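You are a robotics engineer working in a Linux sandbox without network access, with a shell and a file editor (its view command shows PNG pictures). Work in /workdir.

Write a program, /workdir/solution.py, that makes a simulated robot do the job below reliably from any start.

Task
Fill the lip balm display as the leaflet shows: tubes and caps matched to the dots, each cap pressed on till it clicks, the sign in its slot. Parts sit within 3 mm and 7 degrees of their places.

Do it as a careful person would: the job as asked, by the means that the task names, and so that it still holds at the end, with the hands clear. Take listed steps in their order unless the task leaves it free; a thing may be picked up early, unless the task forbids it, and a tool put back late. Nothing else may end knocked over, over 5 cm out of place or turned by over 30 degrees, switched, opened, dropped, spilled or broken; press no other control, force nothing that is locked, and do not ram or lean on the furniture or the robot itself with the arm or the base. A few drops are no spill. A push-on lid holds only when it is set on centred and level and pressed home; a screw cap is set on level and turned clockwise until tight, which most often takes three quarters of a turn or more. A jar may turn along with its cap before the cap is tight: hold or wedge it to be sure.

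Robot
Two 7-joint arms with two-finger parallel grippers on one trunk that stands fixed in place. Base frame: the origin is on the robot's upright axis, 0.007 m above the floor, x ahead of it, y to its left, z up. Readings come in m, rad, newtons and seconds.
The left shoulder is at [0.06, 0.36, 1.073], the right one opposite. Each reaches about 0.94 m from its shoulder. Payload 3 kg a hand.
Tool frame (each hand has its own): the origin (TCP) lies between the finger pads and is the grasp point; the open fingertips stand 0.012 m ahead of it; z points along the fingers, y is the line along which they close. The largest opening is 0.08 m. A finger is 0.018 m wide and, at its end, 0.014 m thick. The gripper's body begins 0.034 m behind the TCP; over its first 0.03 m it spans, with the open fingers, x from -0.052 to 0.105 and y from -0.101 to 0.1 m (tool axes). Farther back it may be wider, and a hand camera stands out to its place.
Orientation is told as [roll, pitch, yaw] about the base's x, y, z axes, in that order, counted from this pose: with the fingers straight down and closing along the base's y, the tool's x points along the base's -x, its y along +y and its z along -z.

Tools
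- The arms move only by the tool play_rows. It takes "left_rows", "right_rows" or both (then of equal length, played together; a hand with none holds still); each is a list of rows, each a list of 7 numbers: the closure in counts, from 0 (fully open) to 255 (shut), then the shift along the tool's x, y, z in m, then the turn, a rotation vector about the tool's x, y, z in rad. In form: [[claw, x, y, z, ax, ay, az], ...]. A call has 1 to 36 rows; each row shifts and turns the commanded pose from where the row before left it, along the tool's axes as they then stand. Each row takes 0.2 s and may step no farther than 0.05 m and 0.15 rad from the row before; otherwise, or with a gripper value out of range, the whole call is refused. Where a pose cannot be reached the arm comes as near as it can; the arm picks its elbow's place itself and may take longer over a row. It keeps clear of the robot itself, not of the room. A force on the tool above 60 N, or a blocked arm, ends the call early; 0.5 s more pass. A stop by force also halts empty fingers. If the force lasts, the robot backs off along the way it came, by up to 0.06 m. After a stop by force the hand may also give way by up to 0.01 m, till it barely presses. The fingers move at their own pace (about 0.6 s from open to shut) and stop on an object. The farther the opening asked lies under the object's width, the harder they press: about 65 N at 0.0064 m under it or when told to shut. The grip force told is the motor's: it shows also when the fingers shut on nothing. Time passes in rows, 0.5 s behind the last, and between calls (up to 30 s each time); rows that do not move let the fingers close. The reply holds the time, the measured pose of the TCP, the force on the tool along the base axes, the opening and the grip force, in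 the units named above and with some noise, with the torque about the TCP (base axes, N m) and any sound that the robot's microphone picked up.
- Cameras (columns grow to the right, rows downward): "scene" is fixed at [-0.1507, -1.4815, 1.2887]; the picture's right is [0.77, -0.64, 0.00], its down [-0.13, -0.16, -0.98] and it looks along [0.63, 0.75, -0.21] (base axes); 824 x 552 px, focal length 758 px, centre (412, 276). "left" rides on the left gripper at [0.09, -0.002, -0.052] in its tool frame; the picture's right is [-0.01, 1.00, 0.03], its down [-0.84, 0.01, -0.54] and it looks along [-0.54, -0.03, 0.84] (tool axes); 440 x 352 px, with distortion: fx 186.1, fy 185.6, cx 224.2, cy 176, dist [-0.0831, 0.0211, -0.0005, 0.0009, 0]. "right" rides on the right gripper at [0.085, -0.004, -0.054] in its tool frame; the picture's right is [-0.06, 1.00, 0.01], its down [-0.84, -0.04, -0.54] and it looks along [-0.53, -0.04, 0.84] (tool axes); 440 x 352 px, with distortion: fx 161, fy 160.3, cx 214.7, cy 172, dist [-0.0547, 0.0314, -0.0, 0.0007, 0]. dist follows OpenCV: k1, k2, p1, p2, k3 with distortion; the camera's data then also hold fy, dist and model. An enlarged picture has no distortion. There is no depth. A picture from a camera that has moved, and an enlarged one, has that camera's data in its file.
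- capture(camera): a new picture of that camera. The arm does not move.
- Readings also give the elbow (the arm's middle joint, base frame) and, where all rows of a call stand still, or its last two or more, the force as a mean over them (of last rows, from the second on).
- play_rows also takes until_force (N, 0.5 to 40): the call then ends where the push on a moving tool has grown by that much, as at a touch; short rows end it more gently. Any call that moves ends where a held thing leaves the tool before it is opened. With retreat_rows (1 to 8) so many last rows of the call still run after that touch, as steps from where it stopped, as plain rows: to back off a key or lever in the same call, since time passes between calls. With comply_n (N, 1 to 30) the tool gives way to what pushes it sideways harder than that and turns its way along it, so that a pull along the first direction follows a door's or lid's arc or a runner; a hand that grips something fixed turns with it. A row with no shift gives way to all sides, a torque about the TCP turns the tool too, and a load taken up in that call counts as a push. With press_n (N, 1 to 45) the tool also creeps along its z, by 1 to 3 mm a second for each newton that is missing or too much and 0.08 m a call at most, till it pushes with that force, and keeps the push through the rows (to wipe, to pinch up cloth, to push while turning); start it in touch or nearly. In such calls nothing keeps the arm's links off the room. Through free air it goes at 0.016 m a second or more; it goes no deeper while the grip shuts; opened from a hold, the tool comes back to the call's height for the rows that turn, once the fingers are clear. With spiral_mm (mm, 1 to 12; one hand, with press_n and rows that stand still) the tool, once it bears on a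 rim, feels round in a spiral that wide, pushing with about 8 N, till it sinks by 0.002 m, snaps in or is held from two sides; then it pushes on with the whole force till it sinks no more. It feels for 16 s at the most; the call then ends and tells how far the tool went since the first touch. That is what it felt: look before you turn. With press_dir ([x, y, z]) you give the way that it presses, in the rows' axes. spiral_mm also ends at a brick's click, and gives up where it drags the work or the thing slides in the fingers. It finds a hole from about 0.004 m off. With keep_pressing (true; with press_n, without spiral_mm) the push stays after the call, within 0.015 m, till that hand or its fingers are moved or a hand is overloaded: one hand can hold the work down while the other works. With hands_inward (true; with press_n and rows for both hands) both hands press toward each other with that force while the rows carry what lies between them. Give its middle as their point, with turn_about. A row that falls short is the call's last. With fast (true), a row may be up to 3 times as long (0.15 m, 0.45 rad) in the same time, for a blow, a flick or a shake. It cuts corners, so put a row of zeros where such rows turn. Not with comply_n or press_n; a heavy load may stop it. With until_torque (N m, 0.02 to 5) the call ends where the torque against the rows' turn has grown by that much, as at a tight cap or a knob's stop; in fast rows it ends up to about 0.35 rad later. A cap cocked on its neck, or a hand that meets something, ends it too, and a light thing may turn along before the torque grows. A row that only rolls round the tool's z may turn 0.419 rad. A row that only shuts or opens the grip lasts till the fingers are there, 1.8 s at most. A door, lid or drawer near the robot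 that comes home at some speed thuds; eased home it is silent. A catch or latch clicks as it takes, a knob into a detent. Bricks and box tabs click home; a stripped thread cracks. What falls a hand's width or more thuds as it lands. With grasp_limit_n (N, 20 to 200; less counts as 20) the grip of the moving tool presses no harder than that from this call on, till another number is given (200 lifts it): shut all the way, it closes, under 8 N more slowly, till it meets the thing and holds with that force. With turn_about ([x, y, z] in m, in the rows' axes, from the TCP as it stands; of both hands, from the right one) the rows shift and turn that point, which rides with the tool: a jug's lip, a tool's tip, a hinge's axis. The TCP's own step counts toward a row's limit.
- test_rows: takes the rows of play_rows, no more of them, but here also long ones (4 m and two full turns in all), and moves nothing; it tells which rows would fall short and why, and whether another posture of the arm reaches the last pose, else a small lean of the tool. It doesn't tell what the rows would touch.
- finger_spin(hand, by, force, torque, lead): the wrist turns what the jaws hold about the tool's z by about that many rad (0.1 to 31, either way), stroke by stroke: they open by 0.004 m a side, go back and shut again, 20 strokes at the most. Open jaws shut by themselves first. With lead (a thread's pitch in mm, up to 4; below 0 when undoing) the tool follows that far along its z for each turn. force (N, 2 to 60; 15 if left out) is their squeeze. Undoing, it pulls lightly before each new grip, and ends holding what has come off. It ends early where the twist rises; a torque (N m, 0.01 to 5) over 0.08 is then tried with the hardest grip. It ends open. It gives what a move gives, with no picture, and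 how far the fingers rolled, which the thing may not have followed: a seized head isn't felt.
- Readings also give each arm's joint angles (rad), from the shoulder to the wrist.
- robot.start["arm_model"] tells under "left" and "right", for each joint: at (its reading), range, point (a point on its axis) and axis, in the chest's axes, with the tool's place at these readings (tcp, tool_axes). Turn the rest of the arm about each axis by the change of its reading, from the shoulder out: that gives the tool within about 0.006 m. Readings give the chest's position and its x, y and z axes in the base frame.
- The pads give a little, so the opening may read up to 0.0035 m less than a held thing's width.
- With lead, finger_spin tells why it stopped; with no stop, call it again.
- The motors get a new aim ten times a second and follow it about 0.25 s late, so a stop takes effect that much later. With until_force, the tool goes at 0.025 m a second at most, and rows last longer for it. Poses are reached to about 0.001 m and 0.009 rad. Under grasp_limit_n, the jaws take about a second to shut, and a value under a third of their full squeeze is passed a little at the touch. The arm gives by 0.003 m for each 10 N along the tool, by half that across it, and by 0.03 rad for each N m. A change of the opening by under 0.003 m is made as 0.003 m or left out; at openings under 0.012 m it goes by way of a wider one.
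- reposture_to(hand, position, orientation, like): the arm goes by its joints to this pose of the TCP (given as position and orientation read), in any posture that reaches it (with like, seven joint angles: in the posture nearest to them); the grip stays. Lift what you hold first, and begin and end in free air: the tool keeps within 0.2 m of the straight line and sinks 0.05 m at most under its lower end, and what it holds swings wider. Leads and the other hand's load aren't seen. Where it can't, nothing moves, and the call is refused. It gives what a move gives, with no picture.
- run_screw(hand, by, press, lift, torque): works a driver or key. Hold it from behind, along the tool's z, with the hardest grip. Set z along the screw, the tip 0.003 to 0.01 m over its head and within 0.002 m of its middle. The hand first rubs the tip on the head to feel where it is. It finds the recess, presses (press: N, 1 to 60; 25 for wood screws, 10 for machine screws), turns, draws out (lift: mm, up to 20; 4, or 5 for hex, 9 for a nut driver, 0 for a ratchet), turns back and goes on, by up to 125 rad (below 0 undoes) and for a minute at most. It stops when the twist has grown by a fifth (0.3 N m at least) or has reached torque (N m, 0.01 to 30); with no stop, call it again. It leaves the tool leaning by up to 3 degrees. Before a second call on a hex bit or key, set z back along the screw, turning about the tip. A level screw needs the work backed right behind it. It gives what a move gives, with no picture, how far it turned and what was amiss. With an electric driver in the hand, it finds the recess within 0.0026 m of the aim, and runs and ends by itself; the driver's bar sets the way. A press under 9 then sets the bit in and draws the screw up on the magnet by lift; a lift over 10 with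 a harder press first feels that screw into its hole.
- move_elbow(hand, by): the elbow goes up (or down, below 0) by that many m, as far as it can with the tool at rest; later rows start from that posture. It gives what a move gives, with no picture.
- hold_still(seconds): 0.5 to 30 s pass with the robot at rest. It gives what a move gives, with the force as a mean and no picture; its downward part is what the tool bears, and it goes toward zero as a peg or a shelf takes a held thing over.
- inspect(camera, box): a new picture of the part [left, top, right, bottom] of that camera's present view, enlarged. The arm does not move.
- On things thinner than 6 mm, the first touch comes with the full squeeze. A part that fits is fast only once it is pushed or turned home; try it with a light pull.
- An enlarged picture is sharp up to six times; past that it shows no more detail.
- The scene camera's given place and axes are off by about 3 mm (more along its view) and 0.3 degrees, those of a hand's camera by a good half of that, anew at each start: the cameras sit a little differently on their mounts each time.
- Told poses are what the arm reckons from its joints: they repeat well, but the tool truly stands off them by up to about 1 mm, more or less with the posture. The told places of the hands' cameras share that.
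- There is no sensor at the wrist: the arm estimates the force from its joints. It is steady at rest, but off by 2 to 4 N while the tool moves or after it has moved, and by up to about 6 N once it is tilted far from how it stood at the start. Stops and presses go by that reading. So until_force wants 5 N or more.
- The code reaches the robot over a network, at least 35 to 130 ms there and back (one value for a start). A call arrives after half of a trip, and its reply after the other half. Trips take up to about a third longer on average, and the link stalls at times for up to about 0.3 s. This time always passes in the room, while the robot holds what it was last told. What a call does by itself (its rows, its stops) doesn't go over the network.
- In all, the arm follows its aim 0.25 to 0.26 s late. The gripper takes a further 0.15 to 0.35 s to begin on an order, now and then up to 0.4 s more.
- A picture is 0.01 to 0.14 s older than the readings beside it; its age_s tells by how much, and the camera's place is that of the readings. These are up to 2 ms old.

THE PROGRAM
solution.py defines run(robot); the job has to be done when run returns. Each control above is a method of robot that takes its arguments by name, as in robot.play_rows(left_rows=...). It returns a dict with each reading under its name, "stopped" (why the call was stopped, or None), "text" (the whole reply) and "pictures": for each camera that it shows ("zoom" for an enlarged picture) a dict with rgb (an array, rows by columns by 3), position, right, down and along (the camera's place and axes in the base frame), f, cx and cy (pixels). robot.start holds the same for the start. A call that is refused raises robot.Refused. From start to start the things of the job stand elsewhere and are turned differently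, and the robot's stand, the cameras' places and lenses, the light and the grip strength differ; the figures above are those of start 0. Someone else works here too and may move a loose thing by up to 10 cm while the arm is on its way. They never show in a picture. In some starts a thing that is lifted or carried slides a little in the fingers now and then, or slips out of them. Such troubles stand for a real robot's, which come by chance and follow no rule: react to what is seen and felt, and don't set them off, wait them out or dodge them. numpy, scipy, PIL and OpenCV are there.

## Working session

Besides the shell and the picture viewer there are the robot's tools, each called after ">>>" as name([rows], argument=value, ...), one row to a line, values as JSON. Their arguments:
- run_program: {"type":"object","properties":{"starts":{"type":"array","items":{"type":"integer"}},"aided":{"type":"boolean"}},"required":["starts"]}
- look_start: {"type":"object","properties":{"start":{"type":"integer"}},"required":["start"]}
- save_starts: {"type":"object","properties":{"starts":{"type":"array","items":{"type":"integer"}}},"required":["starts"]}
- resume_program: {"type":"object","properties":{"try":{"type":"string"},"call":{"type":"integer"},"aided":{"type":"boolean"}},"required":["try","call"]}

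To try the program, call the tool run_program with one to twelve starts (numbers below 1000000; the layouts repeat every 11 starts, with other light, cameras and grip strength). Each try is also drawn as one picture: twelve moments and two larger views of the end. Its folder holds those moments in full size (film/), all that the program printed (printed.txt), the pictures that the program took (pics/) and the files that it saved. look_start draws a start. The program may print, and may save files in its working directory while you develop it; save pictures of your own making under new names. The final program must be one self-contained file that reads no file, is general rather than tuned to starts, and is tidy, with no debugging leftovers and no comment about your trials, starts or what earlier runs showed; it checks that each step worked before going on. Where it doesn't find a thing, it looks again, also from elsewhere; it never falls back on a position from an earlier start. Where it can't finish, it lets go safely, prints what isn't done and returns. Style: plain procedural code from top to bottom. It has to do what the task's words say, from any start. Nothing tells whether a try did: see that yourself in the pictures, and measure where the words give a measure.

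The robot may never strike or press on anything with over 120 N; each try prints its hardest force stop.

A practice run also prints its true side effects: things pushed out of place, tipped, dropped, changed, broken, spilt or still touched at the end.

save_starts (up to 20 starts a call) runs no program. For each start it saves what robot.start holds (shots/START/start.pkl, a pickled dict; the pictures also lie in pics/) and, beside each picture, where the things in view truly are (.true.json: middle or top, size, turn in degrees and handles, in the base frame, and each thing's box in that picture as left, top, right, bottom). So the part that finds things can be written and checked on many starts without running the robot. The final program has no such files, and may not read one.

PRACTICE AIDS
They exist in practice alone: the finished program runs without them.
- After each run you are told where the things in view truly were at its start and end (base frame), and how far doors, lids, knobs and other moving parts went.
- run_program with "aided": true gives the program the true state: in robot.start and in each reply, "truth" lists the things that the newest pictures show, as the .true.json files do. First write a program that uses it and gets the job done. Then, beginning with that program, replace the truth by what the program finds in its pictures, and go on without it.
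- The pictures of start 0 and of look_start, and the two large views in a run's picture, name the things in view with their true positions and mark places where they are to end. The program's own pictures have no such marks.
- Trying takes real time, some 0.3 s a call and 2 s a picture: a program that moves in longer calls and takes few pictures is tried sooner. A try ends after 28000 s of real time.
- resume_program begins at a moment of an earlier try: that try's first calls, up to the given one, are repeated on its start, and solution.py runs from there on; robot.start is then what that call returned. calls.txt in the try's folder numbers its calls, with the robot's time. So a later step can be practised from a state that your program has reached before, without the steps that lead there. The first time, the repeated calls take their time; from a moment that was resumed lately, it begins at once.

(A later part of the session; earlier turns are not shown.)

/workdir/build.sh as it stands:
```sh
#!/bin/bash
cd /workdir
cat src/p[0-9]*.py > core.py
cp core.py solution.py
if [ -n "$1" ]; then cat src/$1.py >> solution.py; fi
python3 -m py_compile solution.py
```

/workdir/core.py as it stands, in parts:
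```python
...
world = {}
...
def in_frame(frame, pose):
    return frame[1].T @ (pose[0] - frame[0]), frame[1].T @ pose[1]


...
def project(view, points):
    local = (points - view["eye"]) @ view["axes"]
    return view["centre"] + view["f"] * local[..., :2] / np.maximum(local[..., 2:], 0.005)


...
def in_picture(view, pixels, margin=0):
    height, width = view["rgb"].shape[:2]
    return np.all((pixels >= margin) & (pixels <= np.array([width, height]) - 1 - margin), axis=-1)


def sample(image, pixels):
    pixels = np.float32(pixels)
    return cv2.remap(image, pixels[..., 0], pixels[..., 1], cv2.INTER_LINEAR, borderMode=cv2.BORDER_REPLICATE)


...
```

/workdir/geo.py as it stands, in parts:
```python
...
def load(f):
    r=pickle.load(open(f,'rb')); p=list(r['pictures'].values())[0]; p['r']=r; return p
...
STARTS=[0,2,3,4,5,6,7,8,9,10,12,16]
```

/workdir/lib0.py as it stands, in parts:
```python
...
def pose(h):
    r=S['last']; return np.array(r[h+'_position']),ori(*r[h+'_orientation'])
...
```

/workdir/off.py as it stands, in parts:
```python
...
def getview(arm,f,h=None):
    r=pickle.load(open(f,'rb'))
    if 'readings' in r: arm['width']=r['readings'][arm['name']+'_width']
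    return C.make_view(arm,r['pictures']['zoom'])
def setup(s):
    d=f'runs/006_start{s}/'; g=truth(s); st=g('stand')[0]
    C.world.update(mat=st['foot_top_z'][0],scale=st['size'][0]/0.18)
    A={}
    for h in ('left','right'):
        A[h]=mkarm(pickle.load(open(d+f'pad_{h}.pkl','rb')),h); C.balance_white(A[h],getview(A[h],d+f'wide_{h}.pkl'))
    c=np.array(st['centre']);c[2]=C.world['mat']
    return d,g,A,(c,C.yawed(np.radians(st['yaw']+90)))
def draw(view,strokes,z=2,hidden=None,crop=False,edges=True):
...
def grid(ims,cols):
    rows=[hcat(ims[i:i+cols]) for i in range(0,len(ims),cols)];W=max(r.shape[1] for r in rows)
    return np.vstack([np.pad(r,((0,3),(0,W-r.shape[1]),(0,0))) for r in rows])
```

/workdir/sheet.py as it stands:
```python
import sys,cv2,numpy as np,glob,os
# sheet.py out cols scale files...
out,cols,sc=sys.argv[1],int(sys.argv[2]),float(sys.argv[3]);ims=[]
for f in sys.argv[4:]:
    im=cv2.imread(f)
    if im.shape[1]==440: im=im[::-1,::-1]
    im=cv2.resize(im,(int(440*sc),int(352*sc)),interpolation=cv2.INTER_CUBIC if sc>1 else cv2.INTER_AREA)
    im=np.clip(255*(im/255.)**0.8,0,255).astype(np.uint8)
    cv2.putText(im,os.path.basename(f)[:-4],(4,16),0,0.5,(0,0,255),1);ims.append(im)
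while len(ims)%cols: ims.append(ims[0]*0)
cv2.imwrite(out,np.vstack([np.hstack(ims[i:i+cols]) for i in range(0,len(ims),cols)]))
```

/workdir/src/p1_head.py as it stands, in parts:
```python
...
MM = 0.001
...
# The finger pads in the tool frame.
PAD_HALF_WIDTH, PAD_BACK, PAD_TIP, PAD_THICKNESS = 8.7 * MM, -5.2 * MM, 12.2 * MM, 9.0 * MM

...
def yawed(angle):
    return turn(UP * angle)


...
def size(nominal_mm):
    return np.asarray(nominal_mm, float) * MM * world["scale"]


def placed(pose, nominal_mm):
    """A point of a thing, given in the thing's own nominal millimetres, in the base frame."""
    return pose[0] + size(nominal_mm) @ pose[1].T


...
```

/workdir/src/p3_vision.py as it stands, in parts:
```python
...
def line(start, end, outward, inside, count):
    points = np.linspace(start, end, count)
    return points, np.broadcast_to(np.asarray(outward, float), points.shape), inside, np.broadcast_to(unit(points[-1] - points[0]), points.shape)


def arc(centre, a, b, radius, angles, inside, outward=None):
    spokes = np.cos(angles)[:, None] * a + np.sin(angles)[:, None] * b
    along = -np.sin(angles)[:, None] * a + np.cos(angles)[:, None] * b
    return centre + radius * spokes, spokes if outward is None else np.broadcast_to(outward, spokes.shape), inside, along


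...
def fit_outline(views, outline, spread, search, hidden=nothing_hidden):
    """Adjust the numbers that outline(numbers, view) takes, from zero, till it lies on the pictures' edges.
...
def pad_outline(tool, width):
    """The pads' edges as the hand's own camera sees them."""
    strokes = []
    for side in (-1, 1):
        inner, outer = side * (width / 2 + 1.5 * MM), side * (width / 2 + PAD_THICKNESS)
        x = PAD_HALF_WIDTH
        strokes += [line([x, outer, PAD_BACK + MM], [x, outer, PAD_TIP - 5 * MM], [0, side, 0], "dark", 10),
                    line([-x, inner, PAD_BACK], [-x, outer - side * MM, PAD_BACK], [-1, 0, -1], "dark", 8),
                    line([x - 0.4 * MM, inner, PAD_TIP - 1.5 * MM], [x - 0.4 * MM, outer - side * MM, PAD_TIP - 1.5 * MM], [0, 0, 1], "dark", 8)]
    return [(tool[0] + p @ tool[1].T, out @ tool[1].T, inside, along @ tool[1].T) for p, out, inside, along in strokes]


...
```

```bash
cd /workdir && python3 - <<'EOF'
import re
p=open('src/p1_head.py').read()
p=p.replace("PAD_HALF_WIDTH, PAD_BACK, PAD_TIP, PAD_THICKNESS = 8.7 * MM, -5.2 * MM, 12.2 * MM, 9.0 * MM","PAD_HALF_WIDTH, PAD_BACK, PAD_FRONT, PAD_THICKNESS = 8.7 * MM, -5.27 * MM, 10.27 * MM, 10.15 * MM")
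open('src/p1_head.py','w').write(p)
p=open('src/p3_vision.py').read()
a=p.index("        x = PAD_HALF_WIDTH"); b=p.index("    return [(tool[0] + p @ tool[1].T")
p=p[:a]+'''        x, short = PAD_HALF_WIDTH, outer - side * MM
        strokes += [line([x, outer, PAD_BACK + MM], [x, outer, PAD_FRONT - 3 * MM], [0, side, 0], "dark", 10),
                    line([-x, inner, PAD_BACK], [-x, short, PAD_BACK], [-1, 0, -1], "dark", 8),
                    line([x, inner, PAD_FRONT], [x, short, PAD_FRONT], [0, 0, 1], "dark", 8)]
'''+p[b:]
open('src/p3_vision.py','w').write(p)
p=open('off.py').read()
p=p.replace("    c=np.array(st['centre'])","""        v=getview(A[h],d+f'pad_{h}.pkl');T=v['tool']
        n,share,cnt=C.fit_outline([v],lambda n,view:C.pad_outline((T[0]+v['axes']@n,T[1]),v['width']),[0.001,0.001,0.003],0.006)
        A[h]['camera_shift']=-A[h]['camera_axes']@n
    c=np.array(st['centre'])""")
open('off.py','w').write(p)
EOF
./build.sh
cat > t_stand.py <<'EOF'
from off import *
np.set_printoptions(precision=2,suppress=True,linewidth=170)
ra=np.linspace(0,2*np.pi,16,endpoint=False)
D0=np.array([10,43,-34,28,44,8.5,4,16.5,16.5,44.])
def outl(pose,D):
    x,y,z=pose[1].T; S=[]
    for i,c in enumerate(C.BACK_ROW+C.FRONT_ROW):
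        hole=np.array((D[0],(1.5-i)*D[4],D[1]) if i<4 else (D[2],(5-i)*D[9],D[3]))
        S.append(C.arc(C.placed(pose,hole-(D[7] if i<4 else D[8],0,0)),x,y,C.size(D[6]),ra,c))
        S.append(C.arc(C.placed(pose,hole),x,y,C.size(D[5]),ra,'dark'))
    return S
al=[];ims=[]
for s in STARTS:
    d,g,A,st=setup(s)
    V=[getview(A[h],d+f'{n}_{h}.pkl') for n in ('stand','wide') for h in A]
    def ol(n,view):
        j=0 if np.dot(view['tool'][0],[0,1,0])>st[0][1] else 1
        sh=n[14:17]*(1 if j else -1)
        return outl((st[0]+n[:3]+sh,C.yawed(n[3])@st[1]),D0+n[4:14])
    n,share,cnt=C.fit_outline(V[:2],ol,[0,0.002,0,0.02]+[2]*10+[0.0004]*3,0.004)
    print(s,n[:3]*1e3,np.round(n[3],3),D0+n[4:14],n[14:]*1e3,round(share,2)); al.append(D0+n[4:14])
    if s in (0,7): ims+=[draw(v,ol(n,v),2) for v in V[:2]]
print(np.mean(al,0),np.std(al,0))
cv2.imwrite('v/a.png',grid(ims,2))
EOF
python3 t_stand.py
```

```text
0 [ 0. -0.  0.] -0.002 [  8.82  47.09 -35.54  32.01  44.31   8.49   4.04  16.42  16.44  44.31] [-0.28  0.92  0.1 ] 1.0
2 [ 0.   -0.42  0.  ] -0.003 [ 10.76  45.97 -33.75  30.89  44.4    8.48   4.05  16.42  16.43  44.38] [-0.43  0.44 -0.9 ] 1.0
3 [ 0.   -0.59  0.  ] 0.003 [ 10.47  46.82 -33.94  31.58  44.43   8.44   4.05  16.45  16.44  44.42] [-0.26  0.72  0.19] 1.0
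4 [0.   0.13 0.  ] 0.009 [ 10.95  45.94 -33.68  30.89  44.47   8.55   4.02  16.45  16.45  44.4 ] [0.25 0.44 0.47] 1.0
5 [ 0.   -0.05  0.  ] -0.004 [  9.74  45.39 -34.63  30.57  44.18   8.38   4.04  16.29  16.35  44.13] [ 0.16  0.57 -0.24] 1.0
6 [0.   0.46 0.  ] -0.002 [  9.8   45.7  -34.55  30.7   44.25   8.53   4.    16.38  16.4   44.22] [-0.23  0.58 -0.09] 1.0
7 [ 0.   -0.89  0.  ] -0.001 [  9.32  47.   -34.97  32.11  44.21   8.52   3.98  16.34  16.37  44.16] [0.57 0.88 0.14] 1.0
8 [ 0.   -0.24  0.  ] -0.001 [ 10.21  45.18 -34.32  30.02  44.52   8.55   4.02  16.41  16.47  44.52] [0.23 0.42 0.65] 1.0
9 [0.   0.32 0.  ] 0.005 [ 10.49  45.89 -33.85  30.72  44.37   8.49   4.02  16.4   16.44  44.38] [-0.2   0.47  0.4 ] 1.0
10 [ 0.   -0.15  0.  ] 0.001 [  9.47  45.78 -34.85  31.17  44.13   8.43   4.01  16.28  16.32  44.09] [ 0.42  0.67 -0.08] 1.0
12 [0.   0.25 0.  ] -0.003 [ 10.21  46.39 -34.11  31.1   44.39   8.45   4.06  16.39  16.44  44.42] [0.51 0.61 0.58] 1.0
16 [0.   0.26 0.  ] -0.008 [ 10.58  44.96 -33.79  29.96  44.27   8.44   4.03  16.35  16.41  44.23] [-0.57  0.33 -0.29] 1.0
[ 10.07  46.01 -34.33  30.98  44.33   8.48   4.03  16.38  16.41  44.3 ] [0.62 0.66 0.56 0.65 0.12 0.05 0.02 0.06 0.04 0.13]
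```

View /workdir/v/a.png

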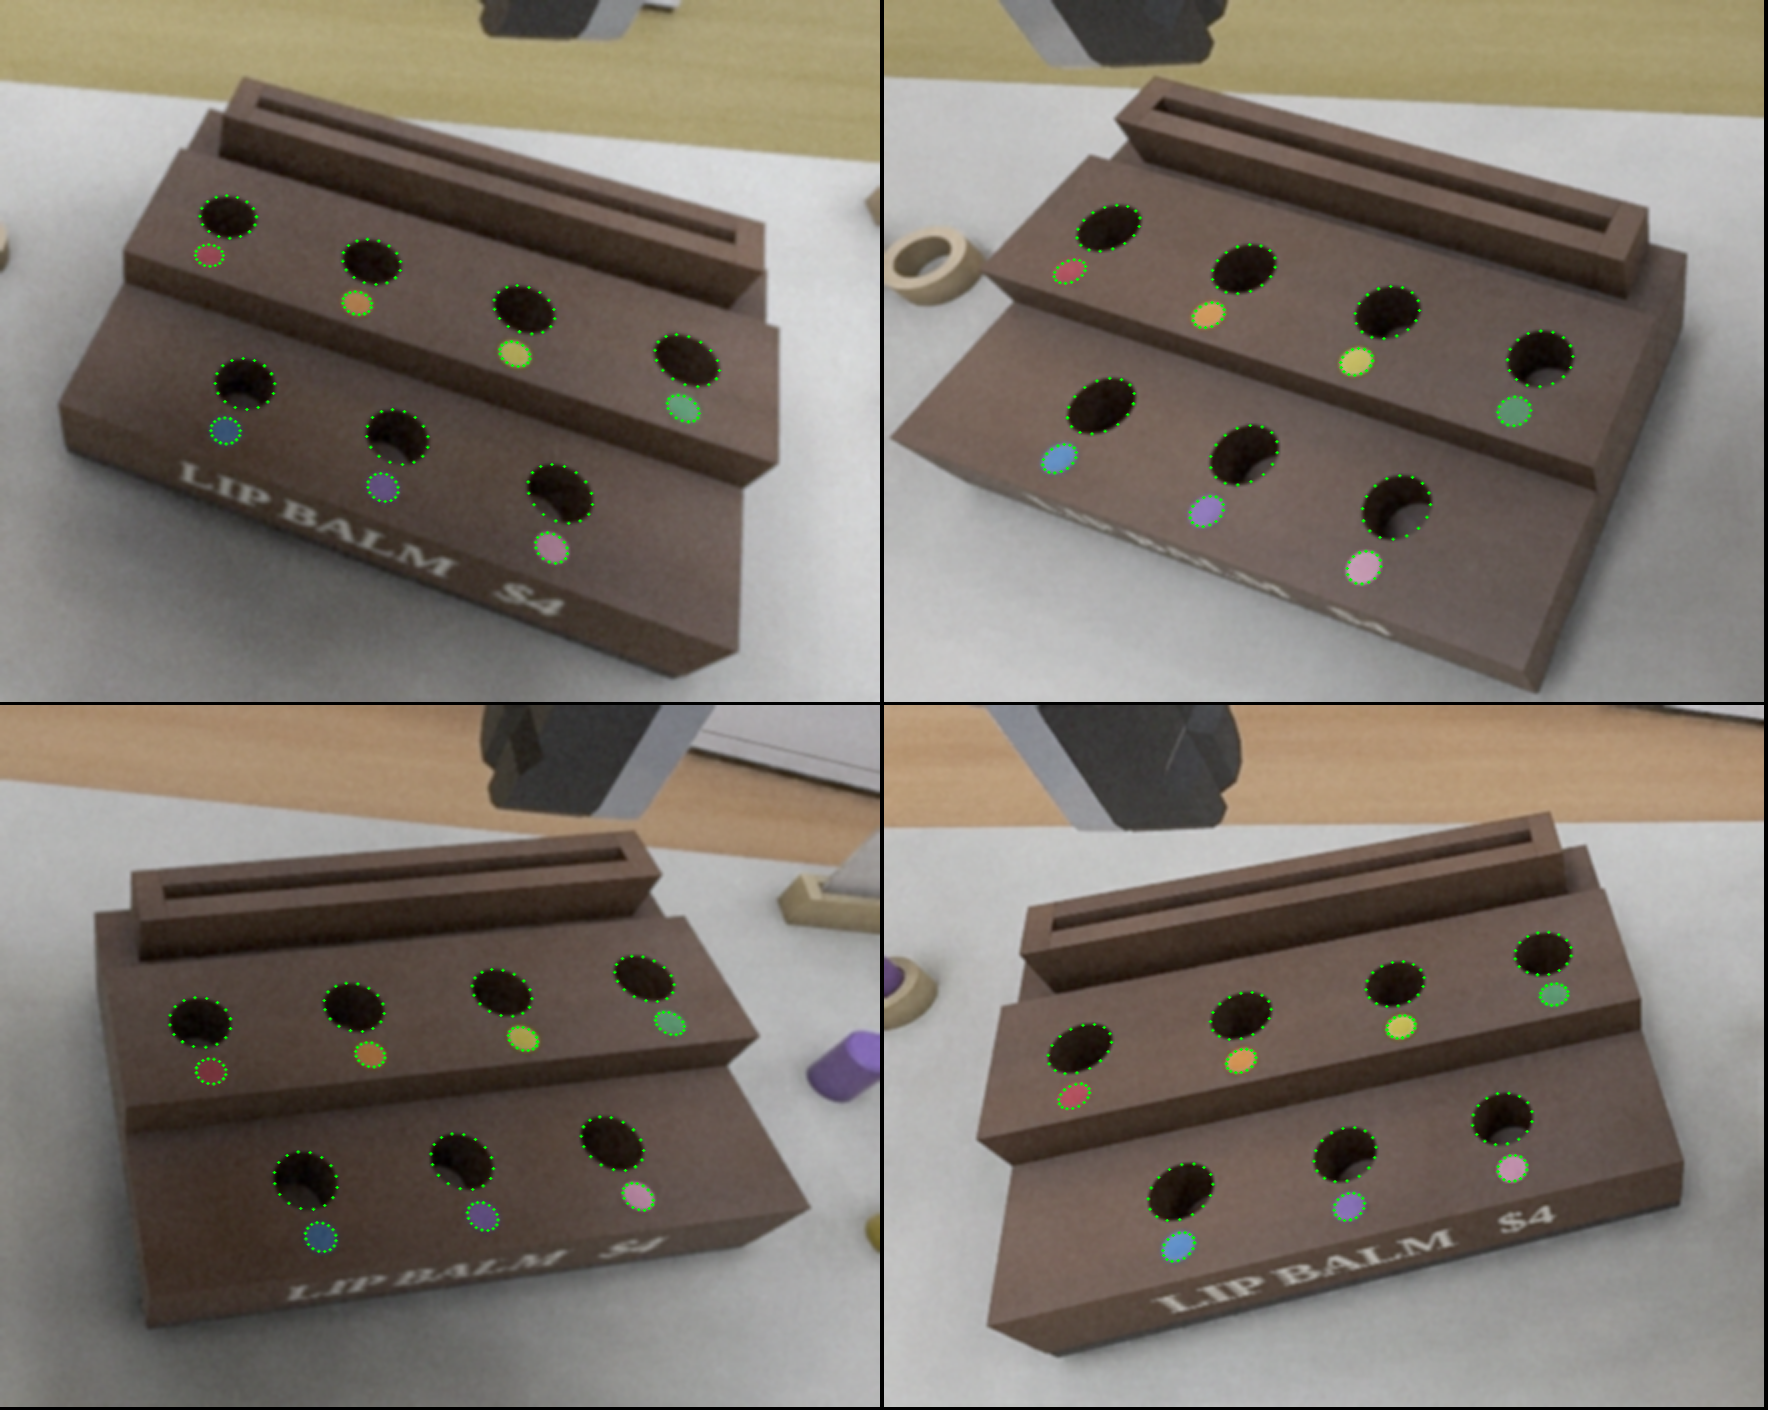

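```bash
cd /workdir && cat > t_stand.py <<'EOF'
from off import *
np.set_printoptions(precision=2,suppress=True,linewidth=200)
ra=np.linspace(0,2*np.pi,16,endpoint=False)
names='bx bz fx fz pitch hr dr ahead tier0 tier1 rail0 rail1 railL railz slot0 slot1 slotL halfL front'.split()
D0=np.array([10,47,-34,32,44,8.5,4,16.3,-13,33,39,57,78.5,59,45.3,50.7,71,90,-60])
def outl(pose,D,view):
    x,y,z=pose[1].T; S=[];P=lambda *a:C.placed(pose,a)
    for i,c in enumerate(C.BACK_ROW+C.FRONT_ROW):
        hole=np.array((D[0],(1.5-i)*D[4],D[1]) if i<4 else (D[2],(5-i)*D[4],D[3]))
        S.append(C.arc(C.placed(pose,hole-(D[7],0,0)),x,y,C.size(D[6]),ra,c))
        S.append(C.arc(C.placed(pose,hole),x,y,C.size(D[5]),ra,'dark'))
    L=C.line
    S+=[L(P(D[8],-85,D[1]),P(D[8],85,D[1]),x,'dark',20),L(P(D[8],-85,D[3]),P(D[8],85,D[3]),-x,'dark',20),
        L(P(D[9],-85,D[1]),P(D[9],85,D[1]),x,'light',20),
        L(P(D[10],-75,D[13]),P(D[10],75,D[13]),x,'dark',20),L(P(D[11],-75,D[13]),P(D[11],75,D[13]),x,'dark',20),
        L(P(D[14],-68,D[13]),P(D[14],68,D[13]),-x,'dark',20),L(P(D[15],-68,D[13]),P(D[15],68,D[13]),x,'dark',20),
        L(P(D[18],-85,D[3]),P(D[18],85,D[3]),x,'dark',20)]
    e=C.in_frame(pose,(view['eye'],np.eye(3)))[0]/C.world['scale']*1e3
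    if e[0]<-85: S.append(L(P(D[18],-85,0),P(D[18],85,0),-z,'dark',20))
    for sd in (-1,1):
        S+=[L(P(46.5,sd*D[16],D[13]),P(49.5,sd*D[16],D[13]),sd*y,'dark',5),L(P(41,sd*D[12],D[13]),P(55,sd*D[12],D[13]),sd*y,'any',6),
            L(P(-55,sd*D[17],D[3]),P(-18,sd*D[17],D[3]),sd*y,'any',10),L(P(-10,sd*D[17],D[1]),P(28,sd*D[17],D[1]),sd*y,'any',10)]
    return S
al=[];ims=[]
N=len(D0)
for s in STARTS:
    d,g,A,st=setup(s)
    V=[getview(A[h],d+f'{n}_{h}.pkl') for n in ('stand','wide') for h in A]
    def ol(n,view):
        j=0 if np.dot(view['tool'][0],[0,1,0])>st[0][1] else 1
        sh=n[-3:]*(1 if j else -1)
        return outl((st[0]+n[:3]+sh,C.yawed(n[3])@st[1]),D0+n[4:4+N],view)
    n,share,cnt=C.fit_outline(V[:2],ol,[0.0004,0.002,0.0003,0.02]+[2]*N+[0.0004]*3,0.003)
    print(s,n[:3]*1e3,np.round(n[3],3),n[-3:]*1e3,round(share,2)); al.append(D0+n[4:4+N])
    if s in (0,7): ims+=[draw(v,ol(n,v),2) for v in V[:2]]
for a,b,c in zip(names,np.mean(al,0),np.std(al,0)): print(a,round(b,2),round(c,2))
cv2.imwrite('v/a.png',grid(ims,2))
EOF
python3 t_stand.py
```

```text
0 [-0.17  0.18  0.2 ] -0.002 [-0.33  1.13  0.17] 0.97
2 [ 0.22 -0.39  0.22] -0.003 [-0.38  0.54 -0.99] 0.99
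3 [ 0.15 -0.62  0.25] 0.003 [-0.29  0.86  0.27] 0.98
4 [0.22 0.1  0.2 ] 0.009 [0.2  0.4  0.55] 0.95
5 [-0.01  0.05  0.14] -0.004 [ 0.21  0.7  -0.29] 0.98
6 [0.04 0.56 0.18] -0.002 [-0.21  0.79 -0.09] 0.99
7 [-0.03 -1.    0.25] -0.001 [0.58 1.23 0.13] 0.98
8 [-0.02 -0.23  0.08] -0.001 [0.19 0.39 0.7 ] 0.97
9 [0.18 0.37 0.21] 0.005 [-0.2   0.59  0.4 ] 0.98
10 [-0.08 -0.19  0.13] 0.001 [ 0.44  0.82 -0.09] 0.99
12 [0.15 0.28 0.26] -0.003 [0.47 0.87 0.67] 0.98
16 [0.1 0.3 0.1] -0.009 [-0.56  0.34 -0.32] 0.96
bx 10.33 0.4
bz 45.45 0.49
fx -34.13 0.37
fz 30.31 0.46
pitch 44.4 0.11
hr 8.5 0.05
dr 4.03 0.02
ahead 16.43 0.05
tier0 -13.98 0.36
tier1 33.01 0.5
rail0 38.67 0.33
rail1 58.36 0.38
railL 79.58 0.14
railz 57.43 0.51
slot0 45.81 0.37
slot1 51.48 0.38
slotL 71.62 0.14
halfL 90.66 0.22
front -60.14 0.33
```

View /workdir/v/a.png

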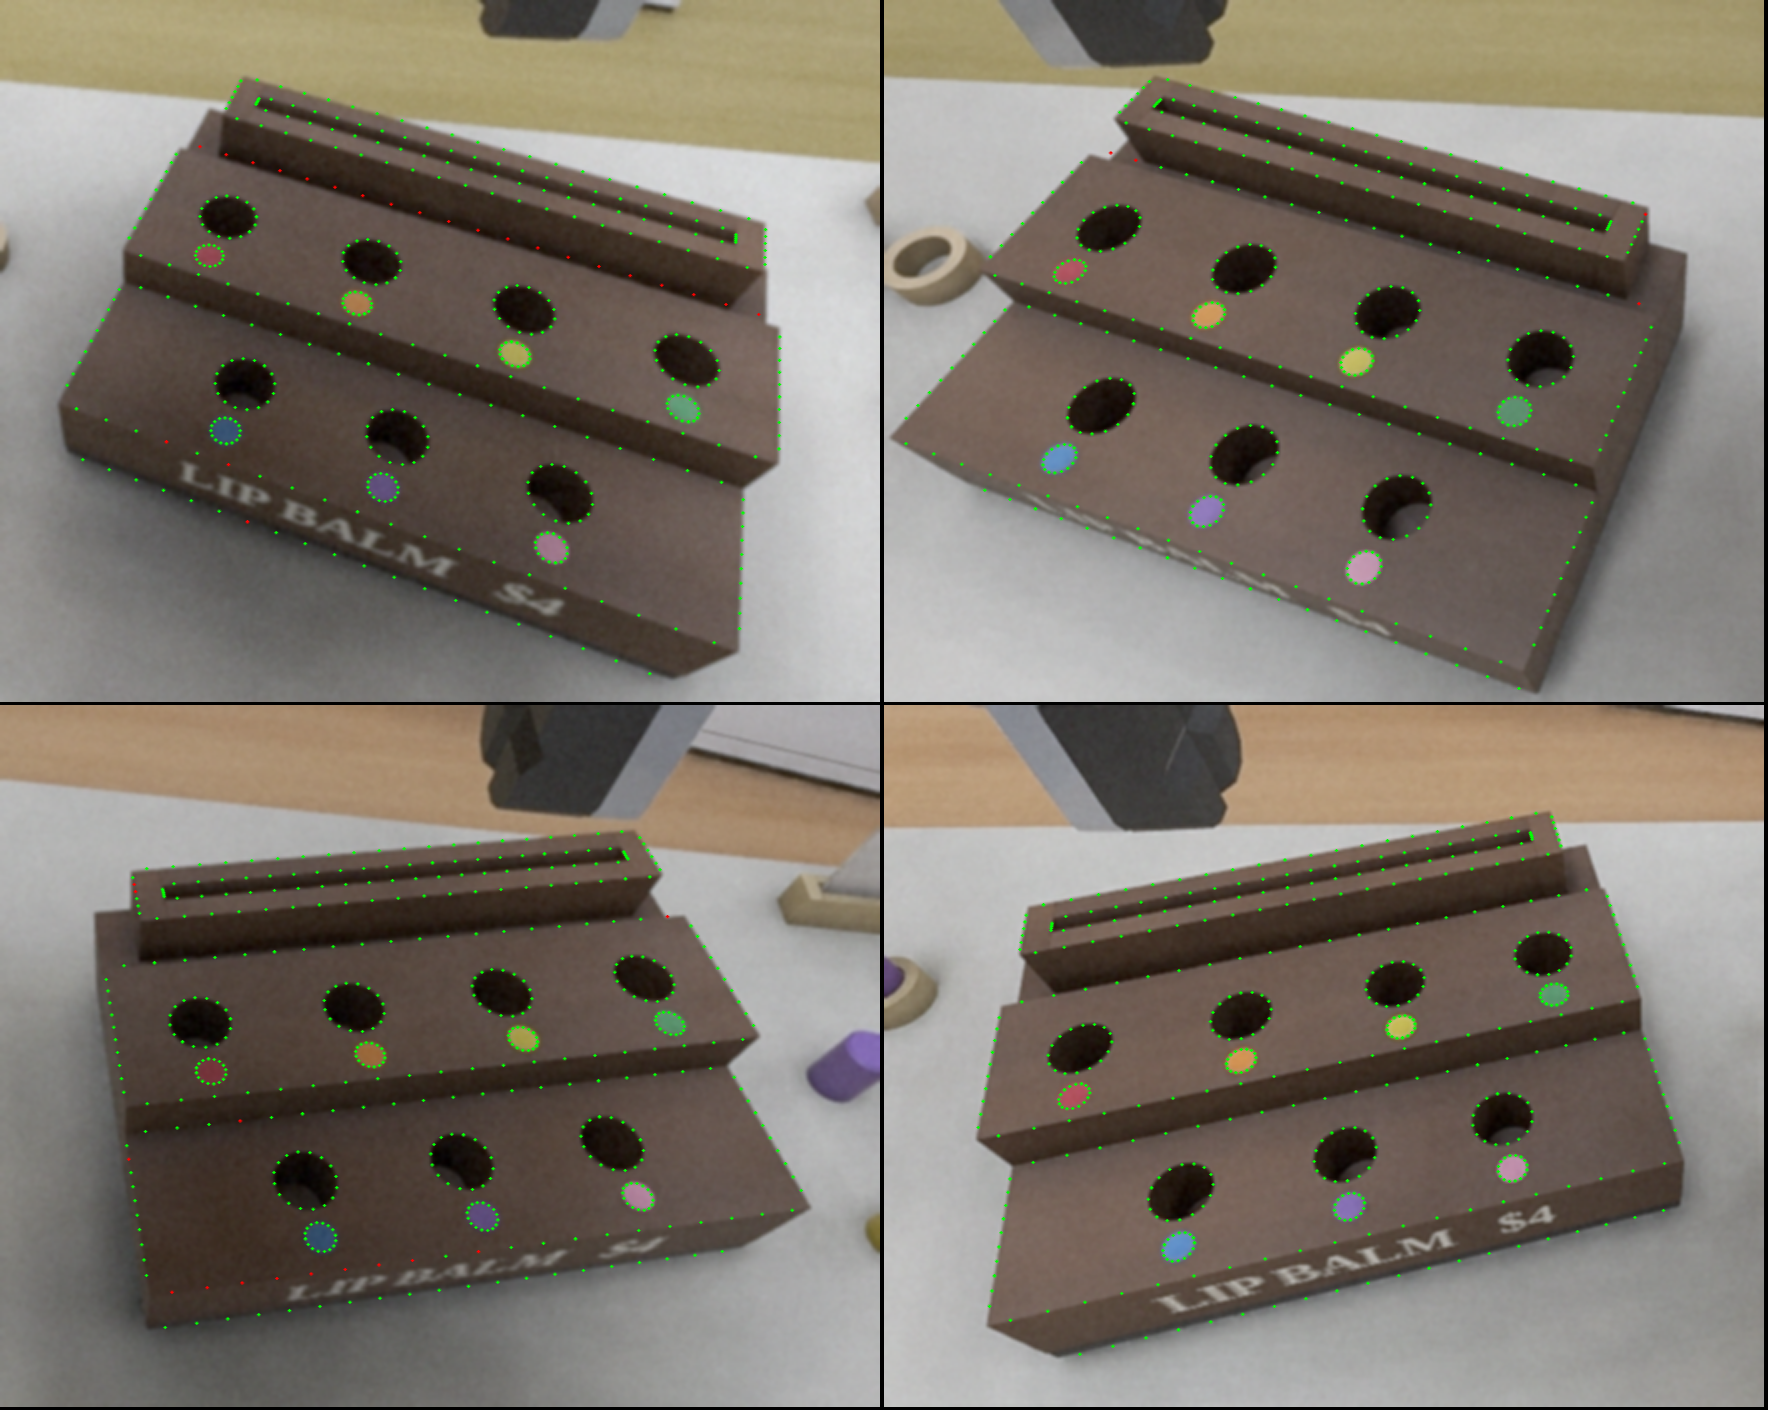

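```bash
cd /workdir && grep -h -i -m6 "short\|posture" runs/002_start1/printed.txt runs/003_start1/printed.txt runs/004_start10/printed.txt | cut -c1-500 | head -20; echo; head -c 2500 runs/005_start1/printed.txt; ls runs/004_start10 runs/003_start1 runs/002_start1; python3 -c "
import pickle
r=pickle.load(open('shots/0/start.pkl','rb')); print(r.keys()); print(r['arm_model']['right'])"
```

```text
(0.0, 0.0, 0.0, -0.1, 0.0, -0.199, -0.454)
(0.0, 0.0, 0.0, -0.1, 0.0, -0.199, -0.454)
(0.3, 0.0, 0.0, -0.1, 0.0, -0.199, -0.454)
(0.3, 0.2, 1.1, 0.1, 0.0, -0.199, -0.454)
(0.3, 0.9, 1.0, 0.0, 0.0, -0.199, -0.454)
(0.3, 1.0, 0.9, 0.3, 0.0, -0.199, -0.454)
(-0.3, 1.0, 0.9, 0.3, 0.0, -0.199, -0.454)
(-0.3, 1.0, 0.9, 0.3, 0.0, -0.199, -0.454)
(-0.3, 1.0, 0.9, 0.3, 0.0, -0.199, -0.454)
(-0.3, -0.1, -0.2, 0.3, 0.0, -0.199, -0.454)
(1.0, 1.1, 0.8, 0.4, 0.0, -0.199, -0.454)
(-1.0, -0.1, -0.2, 0.4, 0.0, -0.199, -0.454)
grip [0.756, 0.1299, 0.8015] [0.0, -0.201, -0.454] [0.8, -0.3, 2.0] 0.0144 21.2 18.7  []
over [0.8048, 0.0214, 0.8455] [0.005, -0.202, -0.454] [1.6, -2.0, 1.4] 0.0144 21.2 23.7  []
in [0.805, 0.0214, 0.8266] [-0.005, -0.195, -0.445] [0.4, 0.1, 2.1] 0.0144 21.5 26.4 stopped in row 10 (left hand): the force on the tool changed []
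depth 0.015232226364660262
open [0.8049, 0.0214, 0.8265] [-0.005, -0.195, -0.445] [0.4, 0.1, 2.1] 0.0222 0.1 27.8  []
grip [0.7404, -0.2053, 0.7736] [-0.007, -0.252, 0.396] [0.1, 0.7, -0.1] 0.0148 17.3 41.4  []
over [0.8054, 0.0203, 0.8634] [0.0, -0.253, 0.501] [0.2, -0.2, 0.6] 0.0148 17.8 47.1  []
on [0.8055, 0.0215, 0.8473] [0.005, -0.245, 0.499] [0.5, 0.6, 1.4] 0.0148 17.2 50.3 stopped in row 12 (right hand): the force on the tool change []
depth 0.012262075869155842 ['stopped', 'text', 'clock', 'chest position', 'chest axes', 'head pan, tilt', 'stopped in row 12 (right hand)', 'truth', 'pictures']
on [0.8056, 0.0214, 0.8468] [-0.005, -0.257, 0.497] [-0.4, 0.7, 10.8] 0.0148 16.8 51.6  []
depth 0.012762075869155898 ['stopped', 'text', 'clock', 'chest position', 'chest axes', 'head pan, tilt', 'truth', 'pictures']
on [0.806, 0.0219, 0.8464] [-0.002, -0.255, 0.504] [-0.9, -0.3, 19.4] 0.0148 17.2 53.0  []
depth 0.013162075869155854 ['stopped', 'text', 'clock', 'chest position', 'chest axes', 'head pan, tilt', 'truth', 'pictures']
on [0.8062, 0.022, 0.8461] [-0.002, -0.262, 0.496] [0.4, -0.4, 26.6] 0.0152 17.0 54.4  []
depth 0.013462075869155932 ['stopped', 'text', 'clock', 'chest position', 'chest axes', 'head pan, tilt', 'truth', 'pictures']
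open [0.8073, 0.0215, 0.8465] [-0.002, -0.26, 0.496] [0.2, 0.5, -0.7] 0.0241 0.1 57.1  []
at sign [0.8674, -0.2793, 0.8346] [-0.26, 0.0, 1.506] [-0.5, 1.1, -0.7] 0.027 0.1 67.3  []
grip [0.8653, -0.2792, 0.8344] [-0.253, 0.003, 1.505] [-4.5, 0.6, -1.2] 0.0044 17.1 72.4  []
lift [0.8669, -0.2791, 0.838] [-0.256, 0.005, 1.499] [-3.8, 0.6, -3.1] 0.0052 19.0 73.3  []
lift [0.8673, -0.2797, 0.8runs/002_start1:
a.pkl
a_left.png
a_z.pkl
a_z_zoom.png
b.pkl
b_left.png
b_z.pkl
b_z_zoom.png
c.pkl
c_left.png
c_z.pkl
c_z_zoom.png
calls.txt
d.pkl
d_right.png
d_z.pkl
d_z_zoom.png
film
film.png
leaf_scene.pkl
leaf_scene_zoom.png
pics
printed.txt
solution.py

runs/003_start1:
c1.pkl
c1_zoom.png
c2.pkl
c2_right.png
calls.txt
film
film.png
g1.pkl
g1_zoom.png
g2.pkl
g2_zoom.png
g3.pkl
g3_zoom.png
g4.pkl
g4_zoom.png
h1.pkl
h1_zoom.png
h2.pkl
h2_zoom.png
h3.pkl
h3_zoom.png
pics
printed.txt
s1.pkl
s1_zoom.png
s2.pkl
s2_zoom.png
s3.pkl
s3_zoom.png
s4.pkl
s4_zoom.png
solution.py
t1.pkl
t1_zoom.png
t2.pkl
t2_zoom.png

runs/004_start10:
calls.txt
film
film.png
p1.pkl
p1_zoom.png
p1b.pkl
p1b_zoom.png
p2.pkl
p2_zoom.png
p3.pkl
p3_zoom.png
p3b.pkl
p3b_zoom.png
p4.pkl
p4_zoom.png
p5.pkl
p5_zoom.png
p6.pkl
p6_zoom.png
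pics
printed.txt
solution.py
dict_keys(['stopped', 'text', 'clock', 'left_position', 'left_orientation', 'left_ft_force', 'left_ft_torque', 'left_width', 'left_gripper_force', 'left_joint angles', 'left_elbow', 'right_position', 'right_orientation', 'right_ft_force', 'right_ft_torque', 'right_width', 'right_gripper_force', 'right_joint angles', 'right_elbow', 'chest position', 'chest axes', 'pictures', 'arm_model'])
{'at': [0.12811, -0.37891, 0.12566, 2.56162, 0.0562, 0.95784, 0.21101], 'range': [[-2.86234, 2.86234], [-1.72788, 1.72788], [-2.86234, 2.86234], [0.10472, 3.03687], [-2.86234, 2.86234], [-0.57596, 3.12414], [-3.64774, 2.07694]], 'point': [[0.06, -0.36, 0.0], [0.06, -0.36, 0.0], [-0.0559, -0.3749, 0.2936], [0.0182, -0.355, 0.3239], [0.3704, -0.2743, 0.17], [0.3704, -0.2743, 0.17], [0.4564, -0.2558, 0.063]], 'axis': [[0.0, 0.0, 1.0], [-0.1277, 0.9918, 0.0], [-0.3669, -0.0472, 0.9291], [-0.2421, 0.9691, -0.0463], [0.7992, 0.1721, -0.576], [-0.2109, 0.9775, -0.0005], [-0.0007, -0.0006, -1.0]], 'slides': [False, False, False, False, False, False, False], 'tcp': [0.4563, -0.2559, -0.037], 'tool_axes': [[-1.0, -0.0015, 0.0007], [-0.0015, 1.0, -0.0006], [-0.0007, -0.0006, -1.0]]}
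```

```bash
cd /workdir && python3 sheet.py v/a.png 4 1 runs/004_start10/p{1,1b,2,3,3b,4,5,6}_zoom.png runs/003_start1/h{1,2,3}_zoom.png && cat runs/004_start10/solution.py | tail -32; cat runs/005_start1/solution.py | tail -62
```

```text
    p,R=pose(h); m=MOUNT[h]; X=(R@m['R']).T@(np.array(P)-p-R@m['t'])
    uv=cv2.projectPoints(X[None],np.zeros(3),np.zeros(3),m['K'],m['d'])[0].ravel()
    w=max(37,half/X[2]*m['K'][0,0]); w=min(w,219); hh=w*0.8
    u=np.clip(uv[0],w,440-w); v=np.clip(uv[1],hh,352-hh)
    r=robot.inspect(camera=h,box=[int(u-w),int(v-hh),int(u+w),int(v+hh)]); keep(name,r); return r
def tor(az,tilt,spin=0):
    return Rot.from_euler('z',az).as_matrix()@Rot.from_euler('y',-tilt).as_matrix()@Rot.from_euler('z',spin).as_matrix()@R0
def thing(r,n): return [t for t in r['truth'] if n in t['name']]
def campose(h,P,d,dist,up=(0,0,1)):
    # tool pose such that the camera looks along d at P from dist
    d=np.array(d,float);d/=np.linalg.norm(d); dn=np.array(up,float);dn-=d*(dn@d);dn/=np.linalg.norm(dn)
    Rc=np.array([np.cross(dn,d),dn,d]).T
    R=Rc@MOUNT[h]['R'].T
    return np.array(P)-d*dist-R@MOUNT[h]['t'],R
def run(robot):
    init(robot)
    T=np.array([0.58,-0.08,1.02])
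    move(robot,'left',[0.58,0.35,1.05],ori())
    move(robot,'right',T,tor(0,0,-np.pi/2),claw=150)
    p,R=campose('left',T,[0,-1,0],0.27); move(robot,'left',p,R)
    zoom(robot,'left',T+[0,0,0.01],0.03,'p1')
    zoom(robot,'left',T+[0,0,0.06],0.11,'p1b')
    move(robot,'right',T,tor(0,0,-np.pi/4),claw=100)
    zoom(robot,'left',T+[0,0,0.0],0.03,'p2')
    move(robot,'right',T,tor(0,0,0),claw=100)
    zoom(robot,'left',T+[0.0,0,0.02],0.045,'p3')
    zoom(robot,'left',T+[-0.02,0,0.06],0.11,'p3b')
    move(robot,'right',T+[0,0.0,0],tor(np.pi/2,np.pi/2*0.97,0),claw=150)
    zoom(robot,'left',T,0.03,'p4')
    zoom(robot,'right',T+0.0,0.025,'p5')
    r=note(robot.play_rows(right_rows=[[205,0,0,0,0,0,0]]*3)); print(r['right_width'])
    zoom(robot,'right',T+0.0,0.02,'p6')
        v=R.T@np.array([d,d,0]); r=note(robot.play_rows(left_rows=[[160,*v,0,0,0]]))
        out.append((d*1e3,*np.round((np.array(r['left_position'])-p0)*1e3,1).tolist(),*r['left_orientation']))
    for o in out: print(o)
    fine(robot,h,T,R,160)
    zoom(robot,h,T+[0,0,-0.012],0.045,'a0')
    show('grip',grip(robot,h,255,grasp_limit_n=25),h)
    zoom(robot,h,T+[0,0,-0.012],0.045,'a1')
    go(robot,h,T+[0,0,0.09],R,255)
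    a=np.radians(-8.06);n=np.array([np.cos(a),np.sin(a),0]);u=np.array([-n[1],n[0],0]);c=np.array([0.787,-0.039,z0])
    H=c+n*0.0101+u*0.0626+[0,0,0.0405]
    off=np.array([0,0,0.040])-0.0034*zt
    go(robot,h,H+off+[0,0,0.04],R,255)
    show('over',fine(robot,h,H+off+[0,0,0.004],R,255),h)
    zoom(robot,h,H+[0,0,0.02],0.05,'a2')
    zoom(robot,h,H+[0,0,0.002],0.02,'a3')
    r=go(robot,h,H+off+[0,0,-0.028],R,255,step=0.003,until_force=6); show('in',r,h); print('depth',(H+off)[2]-r['left_position'][2])
    if (H+off)[2]-r['left_position'][2]<0.005:
        r=note(robot.play_rows(left_rows=[[255,0,0,0,0,0,0]]*3,press_n=10,spiral_mm=4,press_dir=list(R.T@[0,0,-1.]))); show('spiral',r,h);print('depth',(H+off)[2]-r['left_position'][2])
    zb=r['left_position'][2]-off[2]
    zoom(robot,h,H+[0,0,0.015],0.045,'a4')
    show('open',grip(robot,h,185),h)
    go(robot,h,H+off+[0,0,0.06],R,185)
    go(robot,h,[0.55,0.35,1.0],ori(),0)
    h='right'
    R=tor(0.4,0.25); zt=R[:,2]
    T=np.array([0.741,-0.205,z0+0.0125])-0.0034*zt
    go(robot,h,T+[0,0,0.08],R,160); fine(robot,h,T+[0,0,0.03],R,160); fine(robot,h,T,R,160)
    zoom(robot,h,T,0.025,'b0')
    show('grip',grip(robot,h,255,grasp_limit_n=20),h)
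    go(robot,h,T+[0,0,0.12],R,255)
    zoom(robot,h,T+[0,0,0.12],0.02,'b1')
    off=np.array([0,0,0.0125])-0.0034*zt
    N=np.array([H[0],H[1],zb+0.0605]); R=tor(0.5,0.25); off=np.array([0,0,0.0125])-0.0034*R[:,2]
    go(robot,h,N+off+[0,0,0.03],R,255)
    show('over',fine(robot,h,N+off+[0,0,0.004],R,255),h)
    zoom(robot,h,N+[0,0,0.0],0.03,'b2')
    for F in (6,12,20,30):
        r=go(robot,h,N+off+[0,0,-0.020],R,255,step=0.002,until_force=F); show('on',r,h); print('depth',(N+off)[2]-r['right_position'][2], [k for k in r if not k.startswith(('left','right'))])
        if 'click' in r['text']: break
    zoom(robot,h,N+[0,0,-0.005],0.03,'b3')
    show('open',grip(robot,h,180),h)
    go(robot,h,N+off+[0,0,0.02],R,180)
    zoom(robot,h,N+[0,0,-0.015],0.04,'b4')
    go(robot,h,N+off+[0,0,0.06],R,180)
    # sign with a lean of 15 degrees
    a=np.radians(-4);n=np.array([np.cos(a),np.sin(a),0]);u=np.array([-n[1],n[0],0])
    R=Rot.from_euler('z',a).as_matrix()@Rot.from_euler('y',-0.26).as_matrix()@Rot.from_euler('z',np.pi/2).as_matrix()@R0
    G=np.array([0.872,-0.28,0.841-0.009])-n*0.004
    T=G-0.0034*R[:,2]
    go(robot,h,[0.75,-0.25,0.93],R,170)
    fine(robot,h,T+[0,0,0.04],R,170); show('at sign',fine(robot,h,T,R,170),h)
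    go(robot,'left',[0.70,0.0,0.92],tor(-0.9,0.3),0)
    zoom(robot,'left',[0.872,-0.28,0.81],0.08,'c0')
    zoom(robot,h,[0.872,-0.28,0.785],0.05,'c1')
    show('grip',grip(robot,h,255,grasp_limit_n=20),h)
    zoom(robot,h,[0.872,-0.28,0.785],0.05,'c2')
    for i in range(4):
        show('lift',go(robot,h,T+[0,0,0.004*(i+1)],R,255),h)
    zoom(robot,h,[0.872,-0.28,0.785],0.05,'c3')
    zoom(robot,'left',[0.872,-0.28,0.81],0.08,'c4')
    go(robot,h,T+[-0.03,0,0.06],R,255)
    zoom(robot,h,[0.872,-0.28,0.765],0.03,'c5')
```

View /workdir/v/a.png

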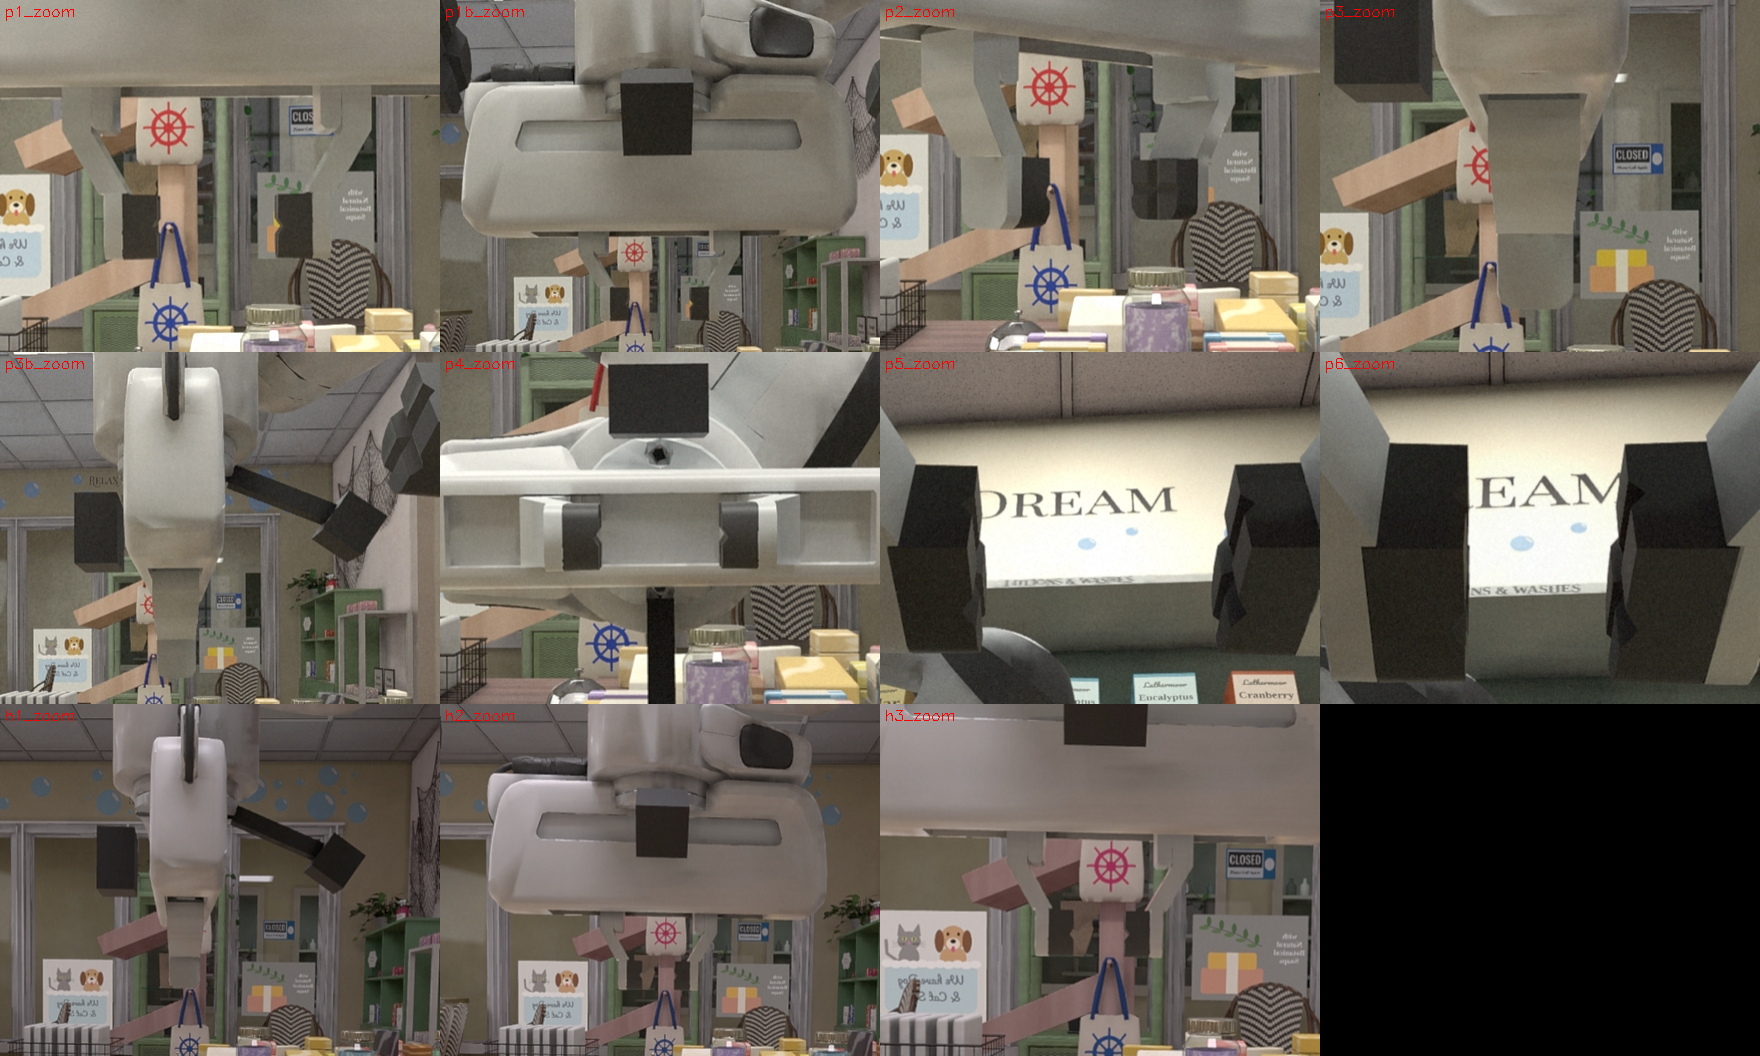

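```bash
cd /workdir && cat > t_wide.py <<'EOF'
from off import *
ims=[]
for s in [0,2,3,4,5,6,7,8,9,10,12,16]:
    d,g,A,st=setup(s)
    xs=np.arange(1.1,0.55,-0.002);ys=np.arange(0.6,-0.6,-0.002)
    X=np.dstack([xs[:,None]+0*ys,0*xs[:,None]+ys,np.full((len(xs),len(ys)),C.world['mat'])])
    out=np.zeros(X.shape,np.float32)
    for h in A:
        v=getview(A[h],d+f'wide_{h}.pkl'); px=C.project(v,X); m=C.in_picture(v,px)&((X[...,1]>0)==(h=='left'))
        out[m]=C.sample(v['rgb'],px)[m]
    im=np.clip(out,0,255).astype(np.uint8)[:,:,::-1].copy()
    for x in (0.6,0.7,0.9,0.95,1.0): cv2.line(im,(0,int((1.1-x)/0.002)),(600,int((1.1-x)/0.002)),(0,255,0) if x!=0.95 else (0,0,255),1)
    cv2.putText(im,str(s),(5,20),0,0.7,(0,255,255),2); ims.append(im)
cv2.imwrite('v/a.png',grid(ims,3))
EOF
python3 t_wide.py
```

```text
(no output)
```

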